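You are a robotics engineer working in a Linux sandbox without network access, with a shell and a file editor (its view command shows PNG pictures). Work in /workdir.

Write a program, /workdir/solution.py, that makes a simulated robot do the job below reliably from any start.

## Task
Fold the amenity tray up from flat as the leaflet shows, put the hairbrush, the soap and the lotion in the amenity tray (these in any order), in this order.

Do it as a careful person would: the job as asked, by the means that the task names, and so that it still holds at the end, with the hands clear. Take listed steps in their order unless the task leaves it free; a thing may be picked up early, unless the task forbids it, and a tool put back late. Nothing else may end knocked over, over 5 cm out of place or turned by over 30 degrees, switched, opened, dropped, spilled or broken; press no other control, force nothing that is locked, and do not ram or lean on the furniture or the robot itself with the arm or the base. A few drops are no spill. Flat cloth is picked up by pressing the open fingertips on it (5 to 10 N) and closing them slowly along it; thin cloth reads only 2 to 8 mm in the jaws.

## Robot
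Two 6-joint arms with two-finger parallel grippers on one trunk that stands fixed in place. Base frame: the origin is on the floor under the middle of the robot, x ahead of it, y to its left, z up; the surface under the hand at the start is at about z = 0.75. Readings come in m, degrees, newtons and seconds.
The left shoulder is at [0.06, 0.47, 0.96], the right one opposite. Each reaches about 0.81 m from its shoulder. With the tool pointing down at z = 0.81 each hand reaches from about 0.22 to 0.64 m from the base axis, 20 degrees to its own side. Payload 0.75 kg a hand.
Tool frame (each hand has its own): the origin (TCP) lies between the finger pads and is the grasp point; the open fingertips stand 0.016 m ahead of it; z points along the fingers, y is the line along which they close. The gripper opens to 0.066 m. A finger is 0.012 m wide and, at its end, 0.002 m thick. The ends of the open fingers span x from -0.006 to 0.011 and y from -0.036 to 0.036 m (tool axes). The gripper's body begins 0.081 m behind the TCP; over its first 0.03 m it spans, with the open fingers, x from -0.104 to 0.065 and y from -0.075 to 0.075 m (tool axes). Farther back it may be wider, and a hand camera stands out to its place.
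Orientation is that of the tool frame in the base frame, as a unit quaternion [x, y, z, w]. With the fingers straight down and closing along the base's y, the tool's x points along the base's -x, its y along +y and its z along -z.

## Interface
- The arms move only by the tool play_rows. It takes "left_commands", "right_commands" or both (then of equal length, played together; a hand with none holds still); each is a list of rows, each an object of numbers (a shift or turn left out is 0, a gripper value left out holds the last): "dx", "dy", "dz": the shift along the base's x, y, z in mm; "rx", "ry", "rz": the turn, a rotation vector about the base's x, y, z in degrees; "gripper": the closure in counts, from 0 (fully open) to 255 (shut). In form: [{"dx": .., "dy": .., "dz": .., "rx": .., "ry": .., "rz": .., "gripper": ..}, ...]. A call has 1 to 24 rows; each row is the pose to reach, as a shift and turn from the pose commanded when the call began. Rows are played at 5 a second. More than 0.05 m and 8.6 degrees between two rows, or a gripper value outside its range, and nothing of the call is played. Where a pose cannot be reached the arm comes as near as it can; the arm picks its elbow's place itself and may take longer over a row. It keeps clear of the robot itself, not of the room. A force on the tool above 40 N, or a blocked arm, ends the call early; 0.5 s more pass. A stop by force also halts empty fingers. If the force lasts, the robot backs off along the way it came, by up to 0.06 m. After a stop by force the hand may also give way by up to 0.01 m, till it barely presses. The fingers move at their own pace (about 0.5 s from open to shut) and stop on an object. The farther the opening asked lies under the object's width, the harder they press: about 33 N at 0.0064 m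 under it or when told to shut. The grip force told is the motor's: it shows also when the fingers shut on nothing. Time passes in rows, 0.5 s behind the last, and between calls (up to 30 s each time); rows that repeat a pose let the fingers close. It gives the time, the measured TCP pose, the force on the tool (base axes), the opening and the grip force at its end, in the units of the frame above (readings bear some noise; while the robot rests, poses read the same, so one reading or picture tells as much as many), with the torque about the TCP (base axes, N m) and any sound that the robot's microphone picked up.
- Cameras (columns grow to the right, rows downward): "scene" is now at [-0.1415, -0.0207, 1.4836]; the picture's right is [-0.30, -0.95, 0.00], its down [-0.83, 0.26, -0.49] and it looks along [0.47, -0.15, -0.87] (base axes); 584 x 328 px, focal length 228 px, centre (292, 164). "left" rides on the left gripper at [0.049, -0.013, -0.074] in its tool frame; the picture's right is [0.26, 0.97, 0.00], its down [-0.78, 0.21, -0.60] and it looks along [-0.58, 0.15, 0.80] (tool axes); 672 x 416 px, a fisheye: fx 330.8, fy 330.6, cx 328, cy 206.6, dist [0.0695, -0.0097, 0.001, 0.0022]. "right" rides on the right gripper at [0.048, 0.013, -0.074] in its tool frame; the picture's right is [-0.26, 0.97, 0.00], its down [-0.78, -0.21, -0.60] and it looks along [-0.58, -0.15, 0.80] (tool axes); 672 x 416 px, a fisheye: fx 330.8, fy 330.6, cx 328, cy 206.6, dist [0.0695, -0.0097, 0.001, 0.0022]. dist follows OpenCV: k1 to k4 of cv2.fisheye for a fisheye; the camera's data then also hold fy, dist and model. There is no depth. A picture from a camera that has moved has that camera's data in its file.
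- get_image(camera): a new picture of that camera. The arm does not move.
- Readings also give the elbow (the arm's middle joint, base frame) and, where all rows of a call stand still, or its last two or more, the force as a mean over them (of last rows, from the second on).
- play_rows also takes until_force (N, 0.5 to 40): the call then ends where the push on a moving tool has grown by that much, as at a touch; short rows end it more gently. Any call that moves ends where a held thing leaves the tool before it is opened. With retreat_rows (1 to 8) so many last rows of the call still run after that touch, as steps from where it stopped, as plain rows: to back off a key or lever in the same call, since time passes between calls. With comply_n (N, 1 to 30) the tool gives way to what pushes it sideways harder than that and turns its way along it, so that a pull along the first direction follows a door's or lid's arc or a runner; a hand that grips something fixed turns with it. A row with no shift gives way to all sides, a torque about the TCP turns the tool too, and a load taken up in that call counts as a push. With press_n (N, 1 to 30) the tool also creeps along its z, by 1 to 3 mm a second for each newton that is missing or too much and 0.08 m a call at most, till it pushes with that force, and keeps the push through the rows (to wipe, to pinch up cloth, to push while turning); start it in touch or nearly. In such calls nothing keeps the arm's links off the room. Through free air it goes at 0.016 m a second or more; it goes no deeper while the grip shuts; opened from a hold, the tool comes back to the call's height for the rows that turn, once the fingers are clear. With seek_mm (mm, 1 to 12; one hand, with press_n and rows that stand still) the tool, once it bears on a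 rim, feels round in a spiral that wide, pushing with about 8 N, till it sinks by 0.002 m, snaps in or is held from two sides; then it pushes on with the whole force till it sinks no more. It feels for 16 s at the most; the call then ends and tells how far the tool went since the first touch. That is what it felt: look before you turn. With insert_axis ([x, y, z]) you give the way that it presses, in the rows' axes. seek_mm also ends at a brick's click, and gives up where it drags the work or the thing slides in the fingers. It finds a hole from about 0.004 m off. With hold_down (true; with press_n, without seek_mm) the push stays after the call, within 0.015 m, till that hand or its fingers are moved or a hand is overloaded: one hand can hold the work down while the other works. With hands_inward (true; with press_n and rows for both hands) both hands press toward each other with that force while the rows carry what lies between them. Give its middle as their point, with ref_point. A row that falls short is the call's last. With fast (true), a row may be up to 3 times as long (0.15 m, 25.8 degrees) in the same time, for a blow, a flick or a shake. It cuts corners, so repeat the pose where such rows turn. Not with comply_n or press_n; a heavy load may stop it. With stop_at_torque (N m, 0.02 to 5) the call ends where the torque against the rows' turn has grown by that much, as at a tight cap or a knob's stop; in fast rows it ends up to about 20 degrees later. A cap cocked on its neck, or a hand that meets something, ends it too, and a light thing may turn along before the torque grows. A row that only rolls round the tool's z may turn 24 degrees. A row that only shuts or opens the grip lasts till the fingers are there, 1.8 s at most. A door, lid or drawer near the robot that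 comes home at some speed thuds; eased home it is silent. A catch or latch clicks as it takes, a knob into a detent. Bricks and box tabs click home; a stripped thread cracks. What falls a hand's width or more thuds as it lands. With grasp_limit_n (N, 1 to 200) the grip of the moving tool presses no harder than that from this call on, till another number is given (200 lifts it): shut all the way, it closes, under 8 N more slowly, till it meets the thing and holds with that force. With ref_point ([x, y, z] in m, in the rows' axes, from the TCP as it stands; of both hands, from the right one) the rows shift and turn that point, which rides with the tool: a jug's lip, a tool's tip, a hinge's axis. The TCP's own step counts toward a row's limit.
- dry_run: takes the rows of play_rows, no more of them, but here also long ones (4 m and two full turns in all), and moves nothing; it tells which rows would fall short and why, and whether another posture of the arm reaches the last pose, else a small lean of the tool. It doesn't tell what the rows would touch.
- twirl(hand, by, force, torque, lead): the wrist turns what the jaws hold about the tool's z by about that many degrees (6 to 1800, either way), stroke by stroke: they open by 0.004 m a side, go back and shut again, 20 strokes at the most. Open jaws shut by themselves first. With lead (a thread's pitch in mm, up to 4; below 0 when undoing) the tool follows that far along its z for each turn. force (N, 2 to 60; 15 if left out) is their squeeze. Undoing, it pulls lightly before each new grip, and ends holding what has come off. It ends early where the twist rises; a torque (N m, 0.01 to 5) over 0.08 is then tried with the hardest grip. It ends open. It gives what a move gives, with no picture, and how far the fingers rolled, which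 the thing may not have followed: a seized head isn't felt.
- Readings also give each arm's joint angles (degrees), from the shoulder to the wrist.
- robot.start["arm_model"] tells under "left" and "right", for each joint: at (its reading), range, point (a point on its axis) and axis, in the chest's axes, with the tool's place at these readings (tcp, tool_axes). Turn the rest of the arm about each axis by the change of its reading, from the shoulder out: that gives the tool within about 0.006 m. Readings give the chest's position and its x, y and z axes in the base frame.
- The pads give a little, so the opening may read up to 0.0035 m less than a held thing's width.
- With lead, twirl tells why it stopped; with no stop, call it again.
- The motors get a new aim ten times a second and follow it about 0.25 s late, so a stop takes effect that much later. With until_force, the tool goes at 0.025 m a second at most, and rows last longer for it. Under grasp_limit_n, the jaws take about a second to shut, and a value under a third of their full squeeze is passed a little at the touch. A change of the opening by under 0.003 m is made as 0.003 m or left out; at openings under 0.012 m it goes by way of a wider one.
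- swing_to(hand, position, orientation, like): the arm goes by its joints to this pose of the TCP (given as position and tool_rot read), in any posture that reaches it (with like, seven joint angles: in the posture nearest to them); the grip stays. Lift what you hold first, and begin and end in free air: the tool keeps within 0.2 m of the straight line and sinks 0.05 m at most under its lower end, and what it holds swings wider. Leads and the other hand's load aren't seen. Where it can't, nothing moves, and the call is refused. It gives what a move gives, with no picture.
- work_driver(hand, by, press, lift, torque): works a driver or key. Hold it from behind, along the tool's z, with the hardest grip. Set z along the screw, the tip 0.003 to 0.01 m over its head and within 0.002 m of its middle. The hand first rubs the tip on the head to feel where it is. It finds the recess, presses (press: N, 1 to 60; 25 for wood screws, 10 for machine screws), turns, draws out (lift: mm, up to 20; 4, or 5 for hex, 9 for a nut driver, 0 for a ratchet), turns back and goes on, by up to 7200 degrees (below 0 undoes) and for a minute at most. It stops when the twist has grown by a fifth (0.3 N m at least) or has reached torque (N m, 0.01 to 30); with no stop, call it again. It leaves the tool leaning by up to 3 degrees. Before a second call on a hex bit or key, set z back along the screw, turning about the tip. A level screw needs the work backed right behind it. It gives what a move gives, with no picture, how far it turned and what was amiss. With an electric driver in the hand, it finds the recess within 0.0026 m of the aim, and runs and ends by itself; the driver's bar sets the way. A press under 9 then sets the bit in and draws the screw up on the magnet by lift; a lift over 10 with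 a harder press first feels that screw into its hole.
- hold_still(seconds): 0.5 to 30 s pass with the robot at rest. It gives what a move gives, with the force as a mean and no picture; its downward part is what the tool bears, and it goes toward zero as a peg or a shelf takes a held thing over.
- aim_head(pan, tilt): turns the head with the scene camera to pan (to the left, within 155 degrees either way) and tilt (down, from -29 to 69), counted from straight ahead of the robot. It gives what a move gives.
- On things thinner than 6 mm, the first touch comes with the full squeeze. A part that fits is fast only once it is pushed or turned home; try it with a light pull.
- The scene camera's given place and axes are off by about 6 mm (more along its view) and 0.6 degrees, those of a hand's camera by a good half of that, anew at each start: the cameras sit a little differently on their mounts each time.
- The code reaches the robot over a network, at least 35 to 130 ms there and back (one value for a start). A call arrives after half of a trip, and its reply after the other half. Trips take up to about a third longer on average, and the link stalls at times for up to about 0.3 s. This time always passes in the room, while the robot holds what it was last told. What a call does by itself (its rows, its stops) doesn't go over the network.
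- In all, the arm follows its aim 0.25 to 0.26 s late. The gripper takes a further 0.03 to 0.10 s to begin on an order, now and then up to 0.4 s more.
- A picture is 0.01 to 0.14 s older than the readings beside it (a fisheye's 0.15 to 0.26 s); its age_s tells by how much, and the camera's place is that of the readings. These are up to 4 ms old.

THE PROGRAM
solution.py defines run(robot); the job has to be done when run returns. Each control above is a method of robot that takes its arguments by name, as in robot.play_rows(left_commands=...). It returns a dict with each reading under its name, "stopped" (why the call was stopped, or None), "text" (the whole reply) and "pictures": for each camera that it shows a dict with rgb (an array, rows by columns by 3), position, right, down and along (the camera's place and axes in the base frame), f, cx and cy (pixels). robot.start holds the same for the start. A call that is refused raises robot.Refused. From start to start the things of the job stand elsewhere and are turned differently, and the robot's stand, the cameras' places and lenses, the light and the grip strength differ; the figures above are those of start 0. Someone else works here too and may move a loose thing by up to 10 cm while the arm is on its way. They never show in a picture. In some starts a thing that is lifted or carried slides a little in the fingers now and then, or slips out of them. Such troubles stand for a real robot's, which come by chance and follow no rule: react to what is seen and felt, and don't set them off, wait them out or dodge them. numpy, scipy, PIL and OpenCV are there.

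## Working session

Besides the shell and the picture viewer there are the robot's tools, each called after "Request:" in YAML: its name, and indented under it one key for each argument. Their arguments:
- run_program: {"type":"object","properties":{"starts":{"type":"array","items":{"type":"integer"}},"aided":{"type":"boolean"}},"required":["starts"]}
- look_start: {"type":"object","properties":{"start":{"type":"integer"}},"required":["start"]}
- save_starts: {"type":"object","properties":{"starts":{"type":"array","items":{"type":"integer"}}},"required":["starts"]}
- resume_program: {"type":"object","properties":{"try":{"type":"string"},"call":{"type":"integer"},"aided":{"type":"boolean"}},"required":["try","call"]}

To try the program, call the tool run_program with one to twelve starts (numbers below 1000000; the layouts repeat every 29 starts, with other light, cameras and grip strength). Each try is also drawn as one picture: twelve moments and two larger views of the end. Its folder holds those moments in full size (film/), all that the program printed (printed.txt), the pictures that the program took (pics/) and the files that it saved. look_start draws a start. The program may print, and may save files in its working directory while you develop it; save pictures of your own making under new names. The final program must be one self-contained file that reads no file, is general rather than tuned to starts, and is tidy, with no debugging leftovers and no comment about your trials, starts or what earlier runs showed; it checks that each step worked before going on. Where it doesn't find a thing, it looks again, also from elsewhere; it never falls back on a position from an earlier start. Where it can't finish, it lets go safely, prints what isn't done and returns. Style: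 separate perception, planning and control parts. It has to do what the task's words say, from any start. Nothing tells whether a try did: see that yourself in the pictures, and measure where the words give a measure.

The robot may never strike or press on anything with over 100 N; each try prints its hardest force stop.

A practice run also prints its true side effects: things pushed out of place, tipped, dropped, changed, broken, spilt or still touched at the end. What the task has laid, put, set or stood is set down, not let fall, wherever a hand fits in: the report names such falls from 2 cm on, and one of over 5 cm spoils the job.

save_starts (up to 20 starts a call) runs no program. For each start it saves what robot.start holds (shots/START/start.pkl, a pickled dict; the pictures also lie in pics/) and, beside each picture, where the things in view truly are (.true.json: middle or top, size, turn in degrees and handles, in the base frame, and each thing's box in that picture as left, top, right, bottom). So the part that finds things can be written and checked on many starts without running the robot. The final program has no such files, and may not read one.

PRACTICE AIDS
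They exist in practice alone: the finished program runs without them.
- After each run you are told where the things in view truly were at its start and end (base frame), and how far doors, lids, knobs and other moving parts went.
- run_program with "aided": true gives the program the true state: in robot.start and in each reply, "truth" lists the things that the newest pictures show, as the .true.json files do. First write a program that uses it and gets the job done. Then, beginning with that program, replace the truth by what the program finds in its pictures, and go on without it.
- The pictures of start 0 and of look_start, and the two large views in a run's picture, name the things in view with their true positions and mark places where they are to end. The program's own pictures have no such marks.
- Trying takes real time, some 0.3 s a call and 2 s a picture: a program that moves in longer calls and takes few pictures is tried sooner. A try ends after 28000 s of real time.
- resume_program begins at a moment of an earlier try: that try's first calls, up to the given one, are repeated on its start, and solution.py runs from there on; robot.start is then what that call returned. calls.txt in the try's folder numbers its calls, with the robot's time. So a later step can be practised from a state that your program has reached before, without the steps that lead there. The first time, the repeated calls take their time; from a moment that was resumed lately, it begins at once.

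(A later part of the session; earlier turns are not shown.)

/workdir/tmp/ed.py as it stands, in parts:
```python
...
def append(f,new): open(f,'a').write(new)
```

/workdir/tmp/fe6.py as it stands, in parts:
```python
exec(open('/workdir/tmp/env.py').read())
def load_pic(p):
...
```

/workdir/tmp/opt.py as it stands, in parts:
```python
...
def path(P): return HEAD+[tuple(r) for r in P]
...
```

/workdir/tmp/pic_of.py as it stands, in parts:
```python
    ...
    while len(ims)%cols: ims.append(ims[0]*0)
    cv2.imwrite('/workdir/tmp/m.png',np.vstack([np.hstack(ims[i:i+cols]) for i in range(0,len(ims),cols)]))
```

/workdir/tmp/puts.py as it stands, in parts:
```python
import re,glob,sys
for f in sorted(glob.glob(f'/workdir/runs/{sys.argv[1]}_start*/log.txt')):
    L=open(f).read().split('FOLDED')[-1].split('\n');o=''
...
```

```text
truly, at the end (base frame, m): amenity tray middle [0.428, 0.07, 0.751], turned 5.0 degrees; hairbrush middle [0.431, 0.098, 0.763], turned -175.0 degrees; amenity tray inside top [0.427, 0.074, 0.753], turned 5.0 degrees; soap middle [0.39, 0.043, 0.764], turned -85.0 degrees; lotion middle [0.468, 0.054, 0.79], turned -84.0 degrees; teaspoon middle [0.385, -0.56, 0.757], turned -82.0 degrees; surface spray bottle trigger middle [0.62, -0.545, 0.93], turned to -0.0 degrees (shut 0.0, open 20.0); coaster middle [0.385, -0.695, 0.753], turned -90.0 degrees; sponge middle [0.475, -0.68, 0.766]; surface spray bottle middle [0.65, -0.54, 0.862], turned 10.0 degrees; amenity tray back wall middle [0.422, 0.129, 0.776], turned to 90.0 degrees (shut 90.0, open 0.0)
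truly, parts that move: amenity tray front wall turns from 90 (shut) to 0 (open) degrees: -0 at the start, -0 to 149.8 on the way, 89.4 at the end; amenity tray right front ear turns from 90 (shut) to 0 (open) degrees: 0 at the start, -33.3 to 145.7 on the way, 89.5 at the end; amenity tray right inner wall turns from 90 (shut) to 0 (open) degrees: -0 at the start, -0 to 110.3 on the way, 87.9 at the end; amenity tray right outer wall turns from 90 (shut) to 0 (open) degrees: 0 at the start, -0.1 to 90.5 on the way, 89.4 at the end; amenity tray left front ear turns from 90 (shut) to 0 (open) degrees: -0 at the start, -33.3 to 139.2 on the way, 89.5 at the end; amenity tray right wall top turns from 90 (shut) to 0 (open) degrees: -0 at the start, -0 to 99.4 on the way, 91.3 at the end; amenity tray left outer wall turns from 90 (shut) to 0 (open) degrees: 0 at the start, -0.1 to 90.5 on the way, 89.4 at the end; amenity tray left wall top turns from 90 (shut) to 0 (open) degrees: -0 at the start, -0 to 99 on the way, 90.4 at the end

start 287: the program ran to its end; ended at 1614 s after 737 calls; force stops 0; side effects: none; picture: runs/108_start287/film.png
truly, at the start (base frame, m): amenity tray middle [0.353, 0.073, 0.751], turned 38.0 degrees; hairbrush middle [0.298, -0.278, 0.768], turned -175.0 degrees; amenity tray inside top [0.351, 0.076, 0.753], turned 38.0 degrees; soap middle [0.346, -0.357, 0.769], turned -175.0 degrees; lotion middle [0.256, -0.366, 0.795], turned -175.0 degrees; folding leaflet middle [0.511, -0.376, 0.883], turned -91.0 degrees; amenity tray front wall middle [0.404, 0.007, 0.751], turned to -0.0 degrees (shut 90.0, open 0.0); amenity tray left outer wall middle [0.256, -0.002, 0.751], turned to 0.0 degrees (shut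 90.0, open 0.0); amenity tray back wall middle [0.302, 0.139, 0.751], turned to -0.0 degrees (shut 90.0, open 0.0); amenity tray left front ear middle [0.307, -0.066, 0.751], turned to -0.0 degrees (shut 90.0, open 0.0); amenity tray left wall top middle [0.234, -0.019, 0.751], turned to -0.0 degrees (shut 90.0, open 0.0); amenity tray left back ear middle [0.208, 0.064, 0.751], turned to 0.0 degrees (shut 90.0, open 0.0); amenity tray right outer wall middle [0.45, 0.148, 0.751], turned to 0.0 degrees (shut 90.0, open 0.0); amenity tray left inner wall middle [0.213, -0.035, 0.751], turned to -0.0 degrees (shut 90.0, open 0.0); amenity tray right front ear middle [0.498, 0.082, 0.751], turned to 0.0 degrees (shut 90.0, open 0.0); amenity tray right wall top middle [0.472, 0.164, 0.751], turned to -0.0 degrees (shut 90.0, open 0.0)
truly, at the end (base frame, m): amenity tray middle [0.336, -0.013, 0.751], turned -116.0 degrees; hairbrush middle [0.304, -0.01, 0.763], turned 65.0 degrees; amenity tray inside top [0.339, -0.015, 0.753], turned -116.0 degrees; soap middle [0.373, 0.01, 0.764], turned 155.0 degrees; lotion middle [0.336, -0.055, 0.79], turned -140.0 degrees; surface spray bottle trigger middle [0.47, -0.645, 0.93], turned to -0.0 degrees (shut 0.0, open 20.0); toiletries board middle [0.303, -0.326, 0.754], turned -175.0 degrees; folding leaflet middle [0.511, -0.376, 0.883], turned -91.0 degrees; teaspoon middle [0.235, -0.66, 0.757], turned -82.0 degrees; surface spray bottle middle [0.5, -0.64, 0.862], turned 10.0 degrees; sponge middle [0.325, -0.78, 0.766]; right desk drawer middle [0.366, -0.489, 0.628], slid to 0.0 (shut 0.0, open 0.36); coaster middle [0.235, -0.795, 0.753], turned -90.0 degrees; amenity tray right wall top middle [0.295, -0.099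, 0.8], turned to 90.4 degrees (shut 90.0, open 0.0); amenity tray right outer wall middle [0.293, -0.102, 0.776], turned to 89.4 degrees (shut 90.0, open 0.0)
truly, parts that move: amenity tray front wall turns from 90 (shut) to 0 (open) degrees: -0 at the start, -0 to 154.2 on the way, 89.9 at the end; amenity tray left outer wall turns from 90 (shut) to 0 (open) degrees: 0 at the start, -0.1 to 90.5 on the way, 89.4 at the end; amenity tray back wall turns from 90 (shut) to 0 (open) degrees: -0 at the start, -0 to 148.8 on the way, 89.4 at the end; amenity tray left front ear turns from 90 (shut) to 0 (open) degrees: -0 at the start, -57.5 to 137.3 on the way, 89.5 at the end; amenity tray left wall top turns from 90 (shut) to 0 (open) degrees: -0 at the start, -0 to 99.3 on the way, 90.6 at the end; amenity tray left back ear turns from 90 (shut) to 0 (open) degrees: 0 at the start, -29.2 to 145.1 on the way, 89.5 at the end; amenity tray right outer wall turns from 90 (shut) to 0 (open) degrees: 0 at the start, -0.1 to 90.5 on the way, 89.4 at the end; amenity tray left inner wall turns from 90 (shut) to 0 (open) degrees: -0 at the start, -0 to 110.1 on the way, 88.6 at the end

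start 288: the program ran to its end; ended at 1719 s after 849 calls; force stops 0; side effects: none; picture: runs/108_start288/film.png
truly, at the start (base frame, m): amenity tray middle [0.31, 0.128, 0.751], turned 117.0 degrees; hairbrush middle [0.346, -0.247, 0.768], turned 75.0 degrees; amenity tray inside top [0.307, 0.126, 0.753], turned 117.0 degrees; soap middle [0.255, -0.264, 0.769], turned 75.0 degrees; lotion middle [0.279, -0.177, 0.795], turned 75.0 degrees; folding leaflet middle [0.519, -0.264, 0.883], turned -88.0 degrees; amenity tray front wall middle [0.385, 0.165, 0.751], turned to -0.0 degrees (shut 90.0, open 0.0); amenity tray back wall middle [0.236, 0.09, 0.751], turned to -0.0 degrees (shut 90.0, open 0.0); amenity tray left outer wall middle [0.366, 0.018, 0.751], turned to 0.0 degrees (shut 90.0, open 0.0); toiletries board middle [0.299, -0.234, 0.754], turned 75.0 degrees; amenity tray left front ear middle [0.438, 0.057, 0.751], turned to -0.0 degrees (shut 90.0, open 0.0); amenity tray right outer wall middle [0.255, 0.237, 0.751], turned to 0.0 degrees (shut 90.0, open 0.0); amenity tray left wall top middle [0.378, -0.006, 0.751], turned to -0.0 degrees (shut 90.0, open 0.0); amenity tray right front ear middle [0.329, 0.272, 0.751], turned to 0.0 degrees (shut 90.0, open 0.0); amenity tray left back ear middle [0.292, -0.017, 0.751], turned to 0.0 degrees (shut 90.0, open 0.0); surface spray bottle trigger middle [0.47, -0.545, 0.93], turned to -0.0 degrees (shut 0.0, open 20.0)
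truly, at the end (base frame, m): amenity tray middle [0.34, -0.005, 0.751], turned -105.0 degrees; hairbrush middle [0.31, -0.007, 0.763], turned -105.0 degrees; amenity tray inside top [0.344, -0.006, 0.753], turned -105.0 degrees; soap middle [0.371, 0.022, 0.764], turned 165.0 degrees; lotion middle [0.345, -0.057, 0.79], turned -91.0 degrees; surface spray bottle trigger middle [0.47, -0.545, 0.93], turned to -0.0 degrees (shut 0.0, open 20.0); teaspoon middle [0.235, -0.56, 0.757], turned -82.0 degrees; surface spray bottle middle [0.5, -0.54, 0.862], turned 10.0 degrees; sponge middle [0.325, -0.68, 0.766]; coaster middle [0.235, -0.695, 0.753], turned -90.0 degrees; toiletries board middle [0.299, -0.234, 0.754], turned 75.0 degrees; folding leaflet middle [0.519, -0.265, 0.883], turned -87.0 degrees; kettle cord middle [0.531, -0.648, 0.762]; kettle plug middle [0.508, -0.702, 0.783], turned -90.0 degrees; right desk drawer middle [0.366, -0.389, 0.628], slid to 0.0 (shut 0.0, open 0.36); amenity tray right wall top middle [0.315, -0.097, 0.8], turned to 90.6 degrees (shut 90.0, open 0.0)
truly, parts that move: amenity tray front wall turns from 90 (shut) to 0 (open) degrees: -0 at the start, -0 to 143.9 on the way, 90 at the end; amenity tray back wall turns from 90 (shut) to 0 (open) degrees: -0 at the start, -0 to 145.6 on the way, 89.4 at the end; amenity tray left outer wall turns from 90 (shut) to 0 (open) degrees: 0 at the start, -0.1 to 90.5 on the way, 89.4 at the end; amenity tray left front ear turns from 90 (shut) to 0 (open) degrees: -0 at the start, -16.5 to 139 on the way, 89.5 at the end; amenity tray right outer wall turns from 90 (shut) to 0 (open) degrees: 0 at the start, -0.1 to 90.2 on the way, 89.4 at the end; amenity tray left wall top turns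 from 90 (shut) to 0 (open) degrees: -0 at the start, -0 to 99.6 on the way, 91.6 at the end; amenity tray right front ear turns from 90 (shut) to 0 (open) degrees: 0 at the start, -16.5 to 146.7 on the way, 89.5 at the end; amenity tray left back ear turns from 90 (shut) to 0 (open) degrees: 0 at the start, -21 to 144.2 on the way, 89.5 at the end
```

```bash
cd /workdir; cat > tmp/ends.py <<'E'
import sys,glob,cv2,numpy as np,os
sys.path.insert(0,'/workdir/tmp')
ims=[]
for d in sorted(glob.glob(f'/workdir/runs/{sys.argv[1]}_start*')):
    f=sorted(glob.glob(d+'/film/*.png'))[-1];im=cv2.imread(f);h,w=im.shape[:2]
    im=im[int(.33*h):int(.72*h),int(.33*w):int(.77*w)];im=cv2.resize(im,(330,int(330*im.shape[0]/im.shape[1])),interpolation=cv2.INTER_CUBIC)
    im=np.clip(im*1.35,0,255).astype('uint8');cv2.putText(im,d.split('start')[-1],(4,16),0,.6,(0,255,255),2);ims.append(im)
while len(ims)%4: ims.append(ims[0]*0)
cv2.imwrite('/workdir/tmp/m.png',np.vstack([np.hstack(ims[i:i+4]) for i in range(0,len(ims),4)]))
E
python3 tmp/ends.py 108; cat runs/108_start*/printed.txt | wc -c; cmp solution.py solution_v108.py && echo same
```

```text
0
same
```

View /workdir/tmp/m.png

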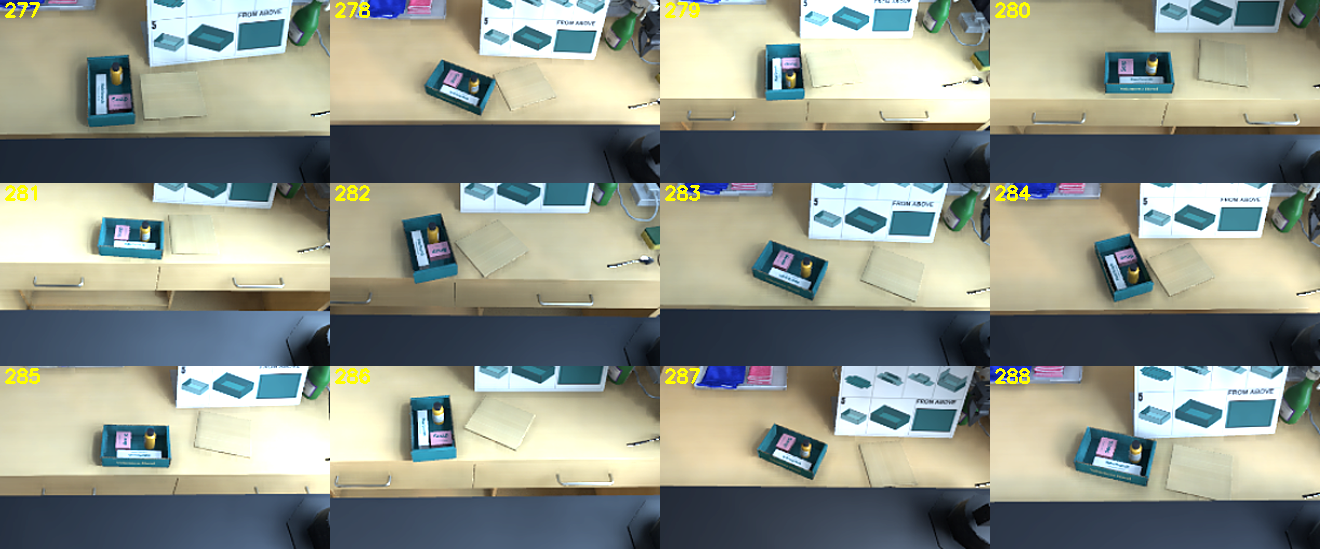

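Request:
run_program:
  starts: [289,290,291,292,293,294,295,296,297,298,304,326]

```text
start 289: the program ran to its end; ended at 1484 s after 699 calls; force stops 0; side effects: none; picture: runs/109_start289/film.png
truly, at the start (base frame, m): amenity tray middle [0.442, 0.222, 0.751], turned 82.0 degrees; hairbrush middle [0.387, -0.279, 0.768], turned -25.0 degrees; amenity tray inside top [0.438, 0.222, 0.753], turned 82.0 degrees; soap middle [0.386, -0.187, 0.769], turned -25.0 degrees; lotion middle [0.467, -0.225, 0.795], turned -25.0 degrees; amenity tray back wall middle [0.359, 0.234, 0.751], turned to -0.0 degrees (shut 90.0, open 0.0); amenity tray left back ear middle [0.343, 0.114, 0.751], turned to 0.0 degrees (shut 90.0, open 0.0); amenity tray left outer wall middle [0.424, 0.1, 0.751], turned to 0.0 degrees (shut 90.0, open 0.0); toiletries board middle [0.407, -0.235, 0.754], turned -25.0 degrees; amenity tray left wall top middle [0.42, 0.073, 0.751], turned to -0.0 degrees (shut 90.0, open 0.0); amenity tray left inner wall middle [0.416, 0.047, 0.751], turned to -0.0 degrees (shut 90.0, open 0.0); amenity tray front wall middle [0.524, 0.209, 0.751], turned to -0.0 degrees (shut 90.0, open 0.0); amenity tray left front ear middle [0.505, 0.09, 0.751], turned to -0.0 degrees (shut 90.0, open 0.0); amenity tray right back ear middle [0.379, 0.353, 0.751], turned to -0.0 degrees (shut 90.0, open 0.0); amenity tray right outer wall middle [0.46, 0.343, 0.751], turned to 0.0 degrees (shut 90.0, open 0.0); amenity tray right wall top middle [0.464, 0.37, 0.751], turned to -0.0 degrees (shut 90.0, open 0.0)
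truly, at the end (base frame, m): amenity tray middle [0.349, -0.011, 0.751], turned -90.0 degrees; hairbrush middle [0.32, -0.02, 0.763], turned -90.0 degrees; amenity tray inside top [0.353, -0.011, 0.753], turned -90.0 degrees; soap middle [0.369, 0.026, 0.764], turned -180.0 degrees; lotion middle [0.367, -0.053, 0.79], turned -145.0 degrees; teaspoon middle [0.335, -0.56, 0.757], turned -82.0 degrees; surface spray bottle trigger middle [0.57, -0.545, 0.93], turned to -0.0 degrees (shut 0.0, open 20.0); coaster middle [0.335, -0.695, 0.753], turned -90.0 degrees; sponge middle [0.425, -0.68, 0.766]; toiletries board middle [0.407, -0.235, 0.754], turned -25.0 degrees; surface spray bottle middle [0.6, -0.54, 0.862], turned 10.0 degrees; amenity tray right wall top middle [0.349, -0.106, 0.799], turned to 91.6 degrees (shut 90.0, open 0.0); amenity tray right outer wall middle [0.349, -0.109, 0.776], turned to 89.4 degrees (shut 90.0, open 0.0)
truly, parts that move: amenity tray back wall turns from 90 (shut) to 0 (open) degrees: -0 at the start, -0 to 148.6 on the way, 89.4 at the end; amenity tray left back ear turns from 90 (shut) to 0 (open) degrees: 0 at the start, -36.2 to 145.4 on the way, 89.5 at the end; amenity tray left outer wall turns from 90 (shut) to 0 (open) degrees: 0 at the start, -1.5 to 90.5 on the way, 89.4 at the end; amenity tray left wall top turns from 90 (shut) to 0 (open) degrees: -0 at the start, -0 to 99.6 on the way, 91.2 at the end; amenity tray left inner wall turns from 90 (shut) to 0 (open) degrees: -0 at the start, -0 to 108.6 on the way, 87.9 at the end; amenity tray front wall turns from 90 (shut) to 0 (open) degrees: -0 at the start, -0 to 145.6 on the way, 90 at the end; amenity tray left front ear turns from 90 (shut) to 0 (open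) degrees: -0 at the start, -20.9 to 138.4 on the way, 89.5 at the end; amenity tray right back ear turns from 90 (shut) to 0 (open) degrees: -0 at the start, -36.2 to 143.8 on the way, 89.5 at the end

start 290: the program ran to its end; ended at 1640 s after 773 calls; force stops 0; side effects: none; picture: runs/109_start290/film.png
truly, at the start (base frame, m): amenity tray middle [0.47, 0.234, 0.751], turned -136.0 degrees; hairbrush middle [0.452, -0.266, 0.768], turned 112.0 degrees; amenity tray inside top [0.473, 0.231, 0.753], turned -136.0 degrees; soap middle [0.39, -0.333, 0.769], turned 112.0 degrees; lotion middle [0.357, -0.25, 0.795], turned 112.0 degrees; amenity tray right inner wall middle [0.344, 0.11, 0.751], turned to -0.0 degrees (shut 90.0, open 0.0); amenity tray right wall top middle [0.363, 0.129, 0.751], turned to -0.0 degrees (shut 90.0, open 0.0); amenity tray right outer wall middle [0.382, 0.148, 0.751], turned to 0.0 degrees (shut 90.0, open 0.0); amenity tray right front ear middle [0.327, 0.208, 0.751], turned to 0.0 degrees (shut 90.0, open 0.0); amenity tray right back ear middle [0.441, 0.091, 0.751], turned to -0.0 degrees (shut 90.0, open 0.0); amenity tray front wall middle [0.412, 0.293, 0.751], turned to -0.0 degrees (shut 90.0, open 0.0); amenity tray back wall middle [0.528, 0.174, 0.751], turned to -0.0 degrees (shut 90.0, open 0.0); toiletries board middle [0.408, -0.283, 0.754], turned 112.0 degrees; amenity tray left front ear middle [0.499, 0.377, 0.751], turned to -0.0 degrees (shut 90.0, open 0.0); amenity tray left outer wall middle [0.558, 0.319, 0.751], turned to 0.0 degrees (shut 90.0, open 0.0); amenity tray left back ear middle [0.613, 0.26, 0.751], turned to 0.0 degrees (shut 90.0, open 0.0)
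truly, at the end (base frame, m): amenity tray middle [0.37, -0.039, 0.751], turned 85.0 degrees; hairbrush middle [0.342, -0.045, 0.763], turned -95.0 degrees; amenity tray inside top [0.366, -0.039, 0.753], turned 85.0 degrees; soap middle [0.398, -0.004, 0.764], turned -5.0 degrees; lotion middle [0.386, -0.085, 0.79], turned -26.0 degrees; teaspoon middle [0.335, -0.56, 0.757], turned -82.0 degrees; surface spray bottle trigger middle [0.57, -0.545, 0.93], turned to -0.0 degrees (shut 0.0, open 20.0); coaster middle [0.335, -0.695, 0.753], turned -90.0 degrees; toiletries board middle [0.408, -0.283, 0.754], turned 112.0 degrees; sponge middle [0.425, -0.68, 0.766]; surface spray bottle middle [0.6, -0.54, 0.862], turned 10.0 degrees; amenity tray left wall top middle [0.361, -0.134, 0.8], turned to 90.5 degrees (shut 90.0, open 0.0); amenity tray left back ear middle [0.328, -0.131, 0.774], turned to 89.5 degrees (shut 90.0, open 0.0); amenity tray left outer wall middle [0.361, -0.138, 0.776], turned to 89.4 degrees (shut 90.0, open 0.0); amenity tray left inner wall middle [0.361, -0.13, 0.776], turned to 88.7 degrees (shut 90.0, open 0.0)
truly, parts that move: amenity tray right inner wall turns from 90 (shut) to 0 (open) degrees: -0 at the start, -0 to 110.5 on the way, 87.6 at the end; amenity tray right wall top turns from 90 (shut) to 0 (open) degrees: -0 at the start, -0 to 99.7 on the way, 91.5 at the end; amenity tray right outer wall turns from 90 (shut) to 0 (open) degrees: 0 at the start, -0.1 to 90.5 on the way, 89.4 at the end; amenity tray right front ear turns from 90 (shut) to 0 (open) degrees: 0 at the start, -28.3 to 142.7 on the way, 89.5 at the end; amenity tray right back ear turns from 90 (shut) to 0 (open) degrees: -0 at the start, -51.2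 to 138.2 on the way, 89.5 at the end; amenity tray front wall turns from 90 (shut) to 0 (open) degrees: -0 at the start, -0 to 148.6 on the way, 89.4 at the end; amenity tray back wall turns from 90 (shut) to 0 (open) degrees: -0 at the start, -0 to 154.4 on the way, 89.8 at the end; amenity tray left front ear turns from 90 (shut) to 0 (open) degrees: -0 at the start, -28.3 to 139.7 on the way, 89.5 at the end

start 291: the program ran to its end; ended at 1641 s after 769 calls; force stops 0; side effects: none; picture: runs/109_start291/film.png
truly, at the start (base frame, m): amenity tray middle [0.473, 0.091, 0.751], turned 79.0 degrees; hairbrush middle [0.391, -0.389, 0.768], turned -4.0 degrees; amenity tray inside top [0.469, 0.092, 0.753], turned 79.0 degrees; soap middle [0.357, -0.303, 0.769], turned -4.0 degrees; lotion middle [0.447, -0.31, 0.795], turned -4.0 degrees; amenity tray left back ear middle [0.369, -0.011, 0.751], turned to 0.0 degrees (shut 90.0, open 0.0); amenity tray back wall middle [0.391, 0.108, 0.751], turned to -0.0 degrees (shut 90.0, open 0.0); amenity tray left outer wall middle [0.449, -0.029, 0.751], turned to 0.0 degrees (shut 90.0, open 0.0); toiletries board middle [0.394, -0.341, 0.754], turned -4.0 degrees; amenity tray left wall top middle [0.443, -0.056, 0.751], turned to -0.0 degrees (shut 90.0, open 0.0); amenity tray left inner wall middle [0.438, -0.082, 0.751], turned to -0.0 degrees (shut 90.0, open 0.0); amenity tray right back ear middle [0.416, 0.226, 0.751], turned to -0.0 degrees (shut 90.0, open 0.0); amenity tray left front ear middle [0.529, -0.043, 0.751], turned to -0.0 degrees (shut 90.0, open 0.0); amenity tray front wall middle [0.554, 0.075, 0.751], turned to -0.0 degrees (shut 90.0, open 0.0);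 amenity tray right outer wall middle [0.497, 0.212, 0.751], turned to 0.0 degrees (shut 90.0, open 0.0); amenity tray right wall top middle [0.502, 0.238, 0.751], turned to -0.0 degrees (shut 90.0, open 0.0)
truly, at the end (base frame, m): amenity tray middle [0.365, -0.026, 0.751], turned -101.0 degrees; hairbrush middle [0.334, -0.031, 0.763], turned -101.0 degrees; amenity tray inside top [0.369, -0.027, 0.753], turned -101.0 degrees; soap middle [0.397, 0.007, 0.764], turned -11.0 degrees; lotion middle [0.373, -0.079, 0.79], turned -135.0 degrees; toiletries board middle [0.394, -0.341, 0.754], turned -4.0 degrees; teaspoon middle [0.335, -0.71, 0.757], turned -82.0 degrees; surface spray bottle trigger middle [0.57, -0.695, 0.93], turned to -0.0 degrees (shut 0.0, open 20.0); folding leaflet middle [0.631, -0.361, 0.883], turned -92.0 degrees; amenity tray right wall top middle [0.347, -0.119, 0.799], turned to 90.8 degrees (shut 90.0, open 0.0); amenity tray right outer wall middle [0.347, -0.123, 0.776], turned to 89.4 degrees (shut 90.0, open 0.0); amenity tray right front ear middle [0.315, -0.113, 0.774], turned to 89.5 degrees (shut 90.0, open 0.0); amenity tray right inner wall middle [0.348, -0.116, 0.776], turned to 88.3 degrees (shut 90.0, open 0.0); surface spray bottle middle [0.6, -0.69, 0.862], turned 10.0 degrees; right desk drawer middle [0.466, -0.539, 0.628], slid to 0.0 (shut 0.0, open 0.36)
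truly, parts that move: amenity tray left back ear turns from 90 (shut) to 0 (open) degrees: 0 at the start, -25.6 to 144.5 on the way, 89.5 at the end; amenity tray back wall turns from 90 (shut) to 0 (open) degrees: -0 at the start, -0 to 147.2 on the way, 89.4 at the end; amenity tray left outer wall turns from 90 (shut) to 0 (open) degrees: 0 at the start, -0.1 to 90.5 on the way, 89.4 at the end; amenity tray left wall top turns from 90 (shut) to 0 (open) degrees: -0 at the start, -0 to 99.7 on the way, 90 at the end; amenity tray left inner wall turns from 90 (shut) to 0 (open) degrees: -0 at the start, -0 to 105.5 on the way, 89.1 at the end; amenity tray right back ear turns from 90 (shut) to 0 (open) degrees: -0 at the start, -25.6 to 139.2 on the way, 89.5 at the end; amenity tray left front ear turns from 90 (shut) to 0 (open) degrees: -0 at the start, -45.9 to 139.3 on the way, 89.5 at the end; amenity tray front wall turns from 90 (shut) to 0 (open) degrees: -0 at the start, -0 to 150.9 on the way, 89.8 at the end

start 292: the program ran to its end; ended at 1557 s after 745 calls; force stops 1, the hardest at 40 N; side effects: none; picture: runs/109_start292/film.png
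truly, at the start (base frame, m): amenity tray middle [0.399, 0.109, 0.751], turned -56.0 degrees; hairbrush middle [0.379, -0.281, 0.768], turned 90.0 degrees; amenity tray inside top [0.402, 0.112, 0.753], turned -56.0 degrees; soap middle [0.296, -0.321, 0.769], turned 90.0 degrees; lotion middle [0.296, -0.231, 0.795], turned 90.0 degrees; amenity tray front wall middle [0.33, 0.063, 0.751], turned to -0.0 degrees (shut 90.0, open 0.0); amenity tray left front ear middle [0.264, 0.165, 0.751], turned to -0.0 degrees (shut 90.0, open 0.0); amenity tray left outer wall middle [0.331, 0.211, 0.751], turned to 0.0 degrees (shut 90.0, open 0.0); amenity tray left wall top middle [0.316, 0.234, 0.751], turned to -0.0 degrees (shut 90.0, open 0.0); amenity tray back wall middle [0.468, 0.155, 0.751], turned to -0.0 degrees (shut 90.0, open 0.0); amenity tray right front ear middle [0.398, -0.036, 0.751], turned to 0.0 degrees (shut 90.0, open 0.0); amenity tray left inner wall middle [0.301, 0.257, 0.751], turned to -0.0 degrees (shut 90.0, open 0.0); amenity tray right outer wall middle [0.467, 0.007, 0.751], turned to 0.0 degrees (shut 90.0, open 0.0); amenity tray left back ear middle [0.401, 0.255, 0.751], turned to 0.0 degrees (shut 90.0, open 0.0); toiletries board middle [0.331, -0.281, 0.754], turned 90.0 degrees; amenity tray right wall top middle [0.482, -0.016, 0.751], turned to -0.0 degrees (shut 90.0, open 0.0)
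truly, at the end (base frame, m): amenity tray middle [0.336, -0.009, 0.751], turned 67.0 degrees; hairbrush middle [0.305, -0.007, 0.763], turned -113.0 degrees; amenity tray inside top [0.332, -0.008, 0.753], turned 67.0 degrees; soap middle [0.372, 0.016, 0.764], turned -23.0 degrees; lotion middle [0.338, -0.055, 0.79], turned 97.0 degrees; surface spray bottle trigger middle [0.47, -0.645, 0.93], turned to -0.0 degrees (shut 0.0, open 20.0); toiletries board middle [0.331, -0.281, 0.754], turned 90.0 degrees; teaspoon middle [0.235, -0.66, 0.757], turned -82.0 degrees; surface spray bottle middle [0.5, -0.64, 0.862], turned 10.0 degrees; folding leaflet middle [0.545, -0.34, 0.883], turned -90.0 degrees; sponge middle [0.325, -0.78, 0.766]; right desk drawer middle [0.366, -0.489, 0.628], slid to 0.0 (shut 0.0, open 0.36); coaster middle [0.235, -0.795, 0.753], turned -90.0 degrees; amenity tray left wall top middle [0.298, -0.097, 0.799], turned to 91.3 degrees (shut 90.0, open 0.0); amenity tray left outer wall middle [0.297, -0.1, 0.776], turned to 89.4 degrees (shut 90.0, open 0.0)
truly, parts that move: amenity tray front wall turns from 90 (shut) to 0 (open) degrees: -0 at the start, -0 to 159.4 on the way, 89.4 at the end; amenity tray left front ear turns from 90 (shut) to 0 (open) degrees: -0 at the start, -67.7 to 139.9 on the way, 89.5 at the end; amenity tray left outer wall turns from 90 (shut) to 0 (open) degrees: 0 at the start, -0.1 to 90.5 on the way, 89.4 at the end; amenity tray left wall top turns from 90 (shut) to 0 (open) degrees: -0 at the start, -0 to 98.1 on the way, 91.3 at the end; amenity tray back wall turns from 90 (shut) to 0 (open) degrees: -0 at the start, -0 to 146.7 on the way, 89.8 at the end; amenity tray right front ear turns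 from 90 (shut) to 0 (open) degrees: 0 at the start, -67.7 to 145.1 on the way, 89.5 at the end; amenity tray left inner wall turns from 90 (shut) to 0 (open) degrees: -0 at the start, -0 to 110.3 on the way, 87.9 at the end; amenity tray right outer wall turns from 90 (shut) to 0 (open) degrees: 0 at the start, -0.1 to 90.5 on the way, 89.4 at the end

start 293: the program ran to its end; ended at 1554 s after 770 calls; force stops 0; side effects: none; picture: runs/109_start293/film.png
truly, at the start (base frame, m): amenity tray middle [0.457, 0.166, 0.751], turned 156.0 degrees; hairbrush middle [0.37, -0.226, 0.768], turned -114.0 degrees; amenity tray inside top [0.456, 0.162, 0.753], turned 156.0 degrees; soap middle [0.463, -0.223, 0.769], turned -114.0 degrees; lotion middle [0.426, -0.305, 0.795], turned -114.0 degrees; amenity tray right back ear middle [0.314, 0.141, 0.751], turned to -0.0 degrees (shut 90.0, open 0.0); amenity tray right outer wall middle [0.346, 0.216, 0.751], turned to 0.0 degrees (shut 90.0, open 0.0); amenity tray right wall top middle [0.321, 0.227, 0.751], turned to -0.0 degrees (shut 90.0, open 0.0); amenity tray right inner wall middle [0.296, 0.238, 0.751], turned to -0.0 degrees (shut 90.0, open 0.0); amenity tray back wall middle [0.423, 0.09, 0.751], turned to -0.0 degrees (shut 90.0, open 0.0); amenity tray right front ear middle [0.381, 0.29, 0.751], turned to 0.0 degrees (shut 90.0, open 0.0); toiletries board middle [0.414, -0.245, 0.754], turned -114.0 degrees; amenity tray front wall middle [0.491, 0.242, 0.751], turned to -0.0 degrees (shut 90.0, open 0.0); amenity tray left back ear middle [0.534, 0.042, 0.751], turned to 0.0 degrees (shut 90.0, open 0.0); amenity tray left outer wall middle [0.569, 0.116, 0.751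], turned to 0.0 degrees (shut 90.0, open 0.0); amenity tray left wall top middle [0.594, 0.105, 0.751], turned to -0.0 degrees (shut 90.0, open 0.0)
truly, at the end (base frame, m): amenity tray middle [0.36, -0.011, 0.751], turned -91.0 degrees; hairbrush middle [0.33, -0.022, 0.763], turned 89.0 degrees; amenity tray inside top [0.364, -0.011, 0.753], turned -91.0 degrees; soap middle [0.383, 0.025, 0.764], turned 179.0 degrees; lotion middle [0.378, -0.053, 0.79], turned 126.0 degrees; teaspoon middle [0.335, -0.56, 0.757], turned -82.0 degrees; surface spray bottle trigger middle [0.57, -0.545, 0.93], turned to -0.0 degrees (shut 0.0, open 20.0); coaster middle [0.335, -0.695, 0.753], turned -90.0 degrees; sponge middle [0.425, -0.68, 0.766]; toiletries board middle [0.414, -0.245, 0.754], turned -114.0 degrees; surface spray bottle middle [0.6, -0.54, 0.862], turned 10.0 degrees; amenity tray right wall top middle [0.359, -0.106, 0.8], turned to 90.3 degrees (shut 90.0, open 0.0); amenity tray right front ear middle [0.326, -0.105, 0.774], turned to 89.5 degrees (shut 90.0, open 0.0); amenity tray right outer wall middle [0.359, -0.109, 0.776], turned to 89.4 degrees (shut 90.0, open 0.0)
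truly, parts that move: amenity tray right back ear turns from 90 (shut) to 0 (open) degrees: -0 at the start, -27.9 to 138 on the way, 89.5 at the end; amenity tray right outer wall turns from 90 (shut) to 0 (open) degrees: 0 at the start, -0.1 to 90.5 on the way, 89.4 at the end; amenity tray right wall top turns from 90 (shut) to 0 (open) degrees: -0 at the start, -0 to 98.5 on the way, 90.3 at the end; amenity tray right inner wall turns from 90 (shut) to 0 (open) degrees: -0 at the start, -0 to 110 on the way, 88.8 at the end; amenity tray back wall turns from 90 (shut) to 0 (open) degrees: -0 at the start, -0 to 146.4 on the way, 89.4 at the end; amenity tray right front ear turns from 90 (shut) to 0 (open) degrees: 0 at the start, -21.1 to 146 on the way, 89.5 at the end; amenity tray front wall turns from 90 (shut) to 0 (open) degrees: -0 at the start, -0 to 145.7 on the way, 89.9 at the end; amenity tray left back ear turns from 90 (shut) to 0 (open) degrees: 0 at the start, -27.9 to 146.7 on the way, 89.5 at the end

start 294: the program ran to its end; ended at 1633 s after 769 calls; force stops 0; side effects: none; picture: runs/109_start294/film.png
truly, at the start (base frame, m): amenity tray middle [0.341, 0.205, 0.751], turned -141.0 degrees; hairbrush middle [0.361, -0.192, 0.768], turned 103.0 degrees; amenity tray inside top [0.344, 0.202, 0.753], turned -141.0 degrees; soap middle [0.289, -0.249, 0.769], turned 103.0 degrees; lotion middle [0.269, -0.161, 0.795], turned 103.0 degrees; amenity tray back wall middle [0.394, 0.141, 0.751], turned to -0.0 degrees (shut 90.0, open 0.0); amenity tray front wall middle [0.288, 0.27, 0.751], turned to -0.0 degrees (shut 90.0, open 0.0); amenity tray left outer wall middle [0.436, 0.283, 0.751], turned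 to 0.0 degrees (shut 90.0, open 0.0); amenity tray left back ear middle [0.486, 0.219, 0.751], turned to 0.0 degrees (shut 90.0, open 0.0); amenity tray left wall top middle [0.457, 0.3, 0.751], turned to -0.0 degrees (shut 90.0, open 0.0); amenity tray left front ear middle [0.383, 0.345, 0.751], turned to -0.0 degrees (shut 90.0, open 0.0); amenity tray right outer wall middle [0.246, 0.128, 0.751], turned to 0.0 degrees (shut 90.0, open 0.0); amenity tray left inner wall middle [0.478, 0.317, 0.751], turned to -0.0 degrees (shut 90.0, open 0.0); amenity tray right back ear middle [0.3, 0.066, 0.751], turned to -0.0 degrees (shut 90.0, open 0.0); amenity tray right front ear middle [0.196, 0.192, 0.751], turned to -0.0 degrees (shut 90.0, open 0.0); amenity tray right wall top middle [0.225, 0.11, 0.751], turned to -0.0 degrees (shut 90.0, open 0.0)
truly, at the end (base frame, m): amenity tray middle [0.341, 0.018, 0.751], turned 91.0 degrees; hairbrush middle [0.312, 0.008, 0.763], turned -89.0 degrees; amenity tray inside top [0.337, 0.018, 0.753], turned 91.0 degrees; soap middle [0.362, 0.053, 0.764], turned 1.0 degrees; lotion middle [0.36, -0.024, 0.79], turned -46.0 degrees; surface spray bottle trigger middle [0.47, -0.545, 0.93], turned to -0.0 degrees (shut 0.0, open 20.0); teaspoon middle [0.235, -0.56, 0.757], turned -82.0 degrees; surface spray bottle middle [0.5, -0.54, 0.862], turned 10.0 degrees; sponge middle [0.325, -0.68, 0.766]; coaster middle [0.235, -0.695, 0.753], turned -90.0 degrees; folding leaflet middle [0.524, -0.275, 0.883], turned -82.0 degrees; toiletries board middle [0.314, -0.202, 0.754], turned 103.0 degrees; kettle cord middle [0.531, -0.648, 0.762]; right desk drawer middle [0.366, -0.389, 0.628], slid to 0.0 (shut 0.0, open 0.36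); amenity tray right wall top middle [0.339, 0.113, 0.799], turned to 91.7 degrees (shut 90.0, open 0.0); amenity tray right outer wall middle [0.339, 0.117, 0.776], turned to 89.4 degrees (shut 90.0, open 0.0)
truly, parts that move: amenity tray back wall turns from 90 (shut) to 0 (open) degrees: -0 at the start, -0 to 150.2 on the way, 90 at the end; amenity tray front wall turns from 90 (shut) to 0 (open) degrees: -0 at the start, -0 to 147.4 on the way, 89.4 at the end; amenity tray left outer wall turns from 90 (shut) to 0 (open) degrees: 0 at the start, -0.1 to 90.5 on the way, 89.4 at the end; amenity tray left back ear turns from 90 (shut) to 0 (open) degrees: 0 at the start, -35.8 to 145.8 on the way, 89.5 at the end; amenity tray left wall top turns from 90 (shut) to 0 (open) degrees: -0 at the start, -0.1 to 99.1 on the way, 91.6 at the end; amenity tray left front ear turns from 90 (shut) to 0 (open) degrees: -0 at the start, -25.9 to 138.4 on the way, 89.5 at the end; amenity tray right outer wall turns from 90 (shut) to 0 (open) degrees: 0 at the start, -0.1 to 90.5 on the way, 89.4 at the end; amenity tray left inner wall turns from 90 (shut) to 0 (open) degrees: -0 at the start, -0 to 108.5 on the way, 87.5 at the end

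start 295: the program ran to its end; ended at 1505 s after 700 calls; force stops 0; side effects: none; picture: runs/109_start295/film.png
truly, at the start (base frame, m): amenity tray middle [0.326, 0.117, 0.751], turned -100.0 degrees; hairbrush middle [0.377, -0.157, 0.768], turned 155.0 degrees; amenity tray inside top [0.33, 0.117, 0.753], turned -100.0 degrees; soap middle [0.379, -0.25, 0.769], turned 155.0 degrees; lotion middle [0.297, -0.212, 0.795], turned 155.0 degrees; amenity tray front wall middle [0.244, 0.131, 0.751], turned to -0.0 degrees (shut 90.0, open 0.0); amenity tray back wall middle [0.408, 0.103, 0.751], turned to -0.0 degrees (shut 90.0, open 0.0); amenity tray left outer wall middle [0.347, 0.238, 0.751], turned to 0.0 degrees (shut 90.0, open 0.0); amenity tray left front ear middle [0.266, 0.25, 0.751], turned to -0.0 degrees (shut 90.0, open 0.0); amenity tray right outer wall middle [0.306, -0.004, 0.751], turned to 0.0 degrees (shut 90.0, open 0.0); amenity tray left back ear middle [0.427, 0.222, 0.751], turned to 0.0 degrees (shut 90.0, open 0.0); amenity tray left wall top middle [0.352, 0.265, 0.751], turned to -0.0 degrees (shut 90.0, open 0.0); toiletries board middle [0.357, -0.201, 0.754], turned 155.0 degrees; amenity tray right front ear middle [0.226, 0.012, 0.751], turned to 0.0 degrees (shut 90.0, open 0.0); amenity tray right back ear middle [0.387, -0.015, 0.751], turned to -0.0 degrees (shut 90.0, open 0.0); amenity tray right wall top middle [0.301, -0.031, 0.751], turned to -0.0 degrees (shut 90.0, open 0.0)
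truly, at the end (base frame, m): amenity tray middle [0.336, -0.011, 0.751], turned -1.0 degrees; hairbrush middle [0.328, 0.014, 0.763], turned -1.0 degrees; amenity tray inside top [0.336, -0.007, 0.753], turned -1.0 degrees; soap middle [0.371, -0.034, 0.764], turned 91.0 degrees; lotion middle [0.294, -0.029, 0.79], turned -84.0 degrees; surface spray bottle trigger middle [0.52, -0.595, 0.93], turned to -0.0 degrees (shut 0.0, open 20.0); teaspoon middle [0.285, -0.61, 0.757], turned -82.0 degrees; surface spray bottle middle [0.55, -0.59, 0.862], turned 10.0 degrees; sponge middle [0.375, -0.73, 0.766]; coaster middle [0.285, -0.745, 0.753], turned -90.0 degrees; toiletries board middle [0.357, -0.201, 0.754], turned 155.0 degrees; folding leaflet middle [0.595, -0.29, 0.883], turned -90.0 degrees; right desk drawer middle [0.416, -0.439, 0.628], slid to 0.0 (shut 0.0, open 0.36)
truly, parts that move: amenity tray front wall turns from 90 (shut) to 0 (open) degrees: -0 at the start, -0 to 155.4 on the way, 89.4 at the end; amenity tray back wall turns from 90 (shut) to 0 (open) degrees: -0 at the start, -0 to 147.7 on the way, 90 at the end; amenity tray left outer wall turns from 90 (shut) to 0 (open) degrees: 0 at the start, -0.1 to 90.3 on the way, 89.4 at the end; amenity tray left front ear turns from 90 (shut) to 0 (open) degrees: -0 at the start, -62.2 to 139 on the way, 89.5 at the end; amenity tray right outer wall turns from 90 (shut) to 0 (open) degrees: 0 at the start, -0.1 to 90.5 on the way, 89.4 at the end; amenity tray left back ear turns from 90 (shut) to 0 (open) degrees: 0 at the start, -26.9 to 144.8 on the way, 89.5 at the end; amenity tray left wall top turns from 90 (shut) to 0 (open) degrees: -0 at the start, -0 to 97.6 on the way, 91.7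 at the end; amenity tray right front ear turns from 90 (shut) to 0 (open) degrees: 0 at the start, -62.2 to 146.2 on the way, 89.5 at the end

start 296: the program ran to its end; ended at 1515 s after 729 calls; force stops 0; side effects: none; picture: runs/109_start296/film.png
truly, at the start (base frame, m): amenity tray middle [0.439, 0.111, 0.751], turned -41.0 degrees; hairbrush middle [0.266, -0.348, 0.768], turned -84.0 degrees; amenity tray inside top [0.442, 0.114, 0.753], turned -41.0 degrees; soap middle [0.344, -0.3, 0.769], turned -84.0 degrees; lotion middle [0.354, -0.389, 0.795], turned -84.0 degrees; folding leaflet middle [0.54, -0.294, 0.883], turned -90.0 degrees; toiletries board middle [0.314, -0.343, 0.754], turned -84.0 degrees; amenity tray left front ear middle [0.294, 0.128, 0.751], turned to -0.0 degrees (shut 90.0, open 0.0); amenity tray front wall middle [0.385, 0.048, 0.751], turned to -0.0 degrees (shut 90.0, open 0.0); amenity tray left outer wall middle [0.346, 0.191, 0.751], turned to 0.0 degrees (shut 90.0, open 0.0); amenity tray left wall top middle [0.326, 0.209, 0.751], turned to -0.0 degrees (shut 90.0, open 0.0); amenity tray right front ear middle [0.477, -0.03, 0.751], turned to 0.0 degrees (shut 90.0, open 0.0); amenity tray left inner wall middle [0.305, 0.226, 0.751], turned to -0.0 degrees (shut 90.0, open 0.0); surface spray bottle trigger middle [0.52, -0.595, 0.93], turned to -0.0 degrees (shut 0.0, open 20.0); amenity tray left back ear middle [0.401, 0.252, 0.751], turned to 0.0 degrees (shut 90.0, open 0.0); right desk drawer middle [0.416, -0.439, 0.628], slid to 0.0 (shut 0.0, open 0.36)
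truly, at the end (base frame, m): amenity tray middle [0.329, -0.01, 0.751], turned 74.0 degrees; hairbrush middle [0.299, -0.012, 0.763], turned 74.0 degrees; amenity tray inside top [0.326, -0.009, 0.753], turned 74.0 degrees; soap middle [0.363, 0.018, 0.764], turned 164.0 degrees; lotion middle [0.334, -0.056, 0.79], turned 139.0 degrees; surface spray bottle trigger middle [0.52, -0.595, 0.93], turned to -0.0 degrees (shut 0.0, open 20.0); toiletries board middle [0.314, -0.343, 0.754], turned -84.0 degrees; teaspoon middle [0.285, -0.61, 0.757], turned -82.0 degrees; surface spray bottle middle [0.55, -0.59, 0.862], turned 10.0 degrees; folding leaflet middle [0.54, -0.294, 0.883], turned -90.0 degrees; sponge middle [0.375, -0.73, 0.766]; coaster middle [0.285, -0.745, 0.753], turned -90.0 degrees; right desk drawer middle [0.416, -0.439, 0.628], slid to 0.0 (shut 0.0, open 0.36); amenity tray left wall top middle [0.302, -0.101, 0.8], turned to 89.5 degrees (shut 90.0, open 0.0); amenity tray left outer wall middle [0.302, -0.105, 0.776], turned to 89.4 degrees (shut 90.0, open 0.0)
truly, parts that move: amenity tray left front ear turns from 90 (shut) to 0 (open) degrees: -0 at the start, -22.9 to 138.3 on the way, 89.5 at the end; amenity tray front wall turns from 90 (shut) to 0 (open) degrees: -0 at the start, -0 to 146.3 on the way, 89.4 at the end; amenity tray left outer wall turns from 90 (shut) to 0 (open) degrees: 0 at the start, -0.1 to 90.5 on the way, 89.4 at the end; amenity tray left wall top turns from 90 (shut) to 0 (open) degrees: -0 at the start, -0.1 to 98.9 on the way, 89.5 at the end; amenity tray right front ear turns from 90 (shut) to 0 (open) degrees: 0 at the start, -22.9 to 142.3 on the way, 89.5 at the end; amenity tray left inner wall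 turns from 90 (shut) to 0 (open) degrees: -0 at the start, -0.1 to 107.6 on the way, 89.7 at the end; surface spray bottle trigger turns from 0 (shut) to 20 (open) degrees: -0 at the start, -0 to -0 on the way, -0 at the end; amenity tray left back ear turns from 90 (shut) to 0 (open) degrees: 0 at the start, -27.9 to 144.4 on the way, 89.5 at the end

start 297: the program ran to its end; ended at 1620 s after 810 calls; force stops 1, the hardest at 40 N; side effects: none; picture: runs/109_start297/film.png
truly, at the start (base frame, m): amenity tray middle [0.505, 0.067, 0.751], turned 96.0 degrees; hairbrush middle [0.541, -0.322, 0.768], turned 97.0 degrees; amenity tray inside top [0.501, 0.067, 0.753], turned 96.0 degrees; soap middle [0.463, -0.371, 0.769], turned 97.0 degrees; lotion middle [0.453, -0.282, 0.795], turned 97.0 degrees; amenity tray back wall middle [0.423, 0.059, 0.751], turned to -0.0 degrees (shut 90.0, open 0.0); toiletries board middle [0.493, -0.327, 0.754], turned 97.0 degrees; amenity tray left back ear middle [0.436, -0.061, 0.751], turned to 0.0 degrees (shut 90.0, open 0.0); amenity tray right back ear middle [0.412, 0.179, 0.751], turned to -0.0 degrees (shut 90.0, open 0.0); amenity tray left outer wall middle [0.518, -0.055, 0.751], turned to 0.0 degrees (shut 90.0, open 0.0); amenity tray right outer wall middle [0.493, 0.189, 0.751], turned to 0.0 degrees (shut 90.0, open 0.0); amenity tray left wall top middle [0.521, -0.082, 0.751], turned to -0.0 degrees (shut 90.0, open 0.0); amenity tray right wall top middle [0.49, 0.216, 0.751], turned to -0.0 degrees (shut 90.0, open 0.0); amenity tray left inner wall middle [0.523, -0.109, 0.751], turned to -0.0 degrees (shut 90.0, open 0.0); folding leaflet middle [0.745, -0.29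, 0.883], turned -90.0 degrees; amenity tray right inner wall middle [0.488, 0.243, 0.751], turned to -0.0 degrees (shut 90.0, open 0.0)
truly, at the end (base frame, m): amenity tray middle [0.464, -0.064, 0.751], turned -99.0 degrees; hairbrush middle [0.433, -0.069, 0.763], turned -99.0 degrees; amenity tray inside top [0.468, -0.065, 0.753], turned -99.0 degrees; soap middle [0.491, -0.033, 0.764], turned -6.0 degrees; lotion middle [0.477, -0.107, 0.79], turned -34.0 degrees; teaspoon middle [0.435, -0.61, 0.757], turned -82.0 degrees; toiletries board middle [0.493, -0.327, 0.754], turned 97.0 degrees; coaster middle [0.435, -0.745, 0.753], turned -90.0 degrees; amenity tray right wall top middle [0.45, -0.158, 0.799], turned to 91.6 degrees (shut 90.0, open 0.0); surface spray bottle trigger middle [0.67, -0.595, 0.93], turned to -0.0 degrees (shut 0.0, open 20.0); amenity tray right outer wall middle [0.449, -0.161, 0.776], turned to 89.4 degrees (shut 90.0, open 0.0); amenity tray right inner wall middle [0.45, -0.154, 0.776], turned to 87.6 degrees (shut 90.0, open 0.0); sponge middle [0.525, -0.73, 0.766]
truly, parts that move: amenity tray back wall turns from 90 (shut) to 0 (open) degrees: -0 at the start, -0 to 148.3 on the way, 89.4 at the end; amenity tray left back ear turns from 90 (shut) to 0 (open) degrees: 0 at the start, -28 to 147 on the way, 89.5 at the end; amenity tray right back ear turns from 90 (shut) to 0 (open) degrees: -0 at the start, -28 to 138.4 on the way, 89.5 at the end; amenity tray left outer wall turns from 90 (shut) to 0 (open) degrees: 0 at the start, -0.1 to 90.6 on the way, 89.4 at the end; amenity tray right outer wall turns from 90 (shut) to 0 (open) degrees: 0 at the start, -0.1 to 90.5 on the way, 89.4 at the end; amenity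 tray left wall top turns from 90 (shut) to 0 (open) degrees: -0 at the start, -0 to 99 on the way, 90.7 at the end; amenity tray right wall top turns from 90 (shut) to 0 (open) degrees: -0 at the start, -0.1 to 98.8 on the way, 91.6 at the end; amenity tray left inner wall turns from 90 (shut) to 0 (open) degrees: -0 at the start, -0 to 108.1 on the way, 88.4 at the end

start 298: the program ran to its end; ended at 1615 s after 741 calls; force stops 0; side effects: none; picture: runs/109_start298/film.png
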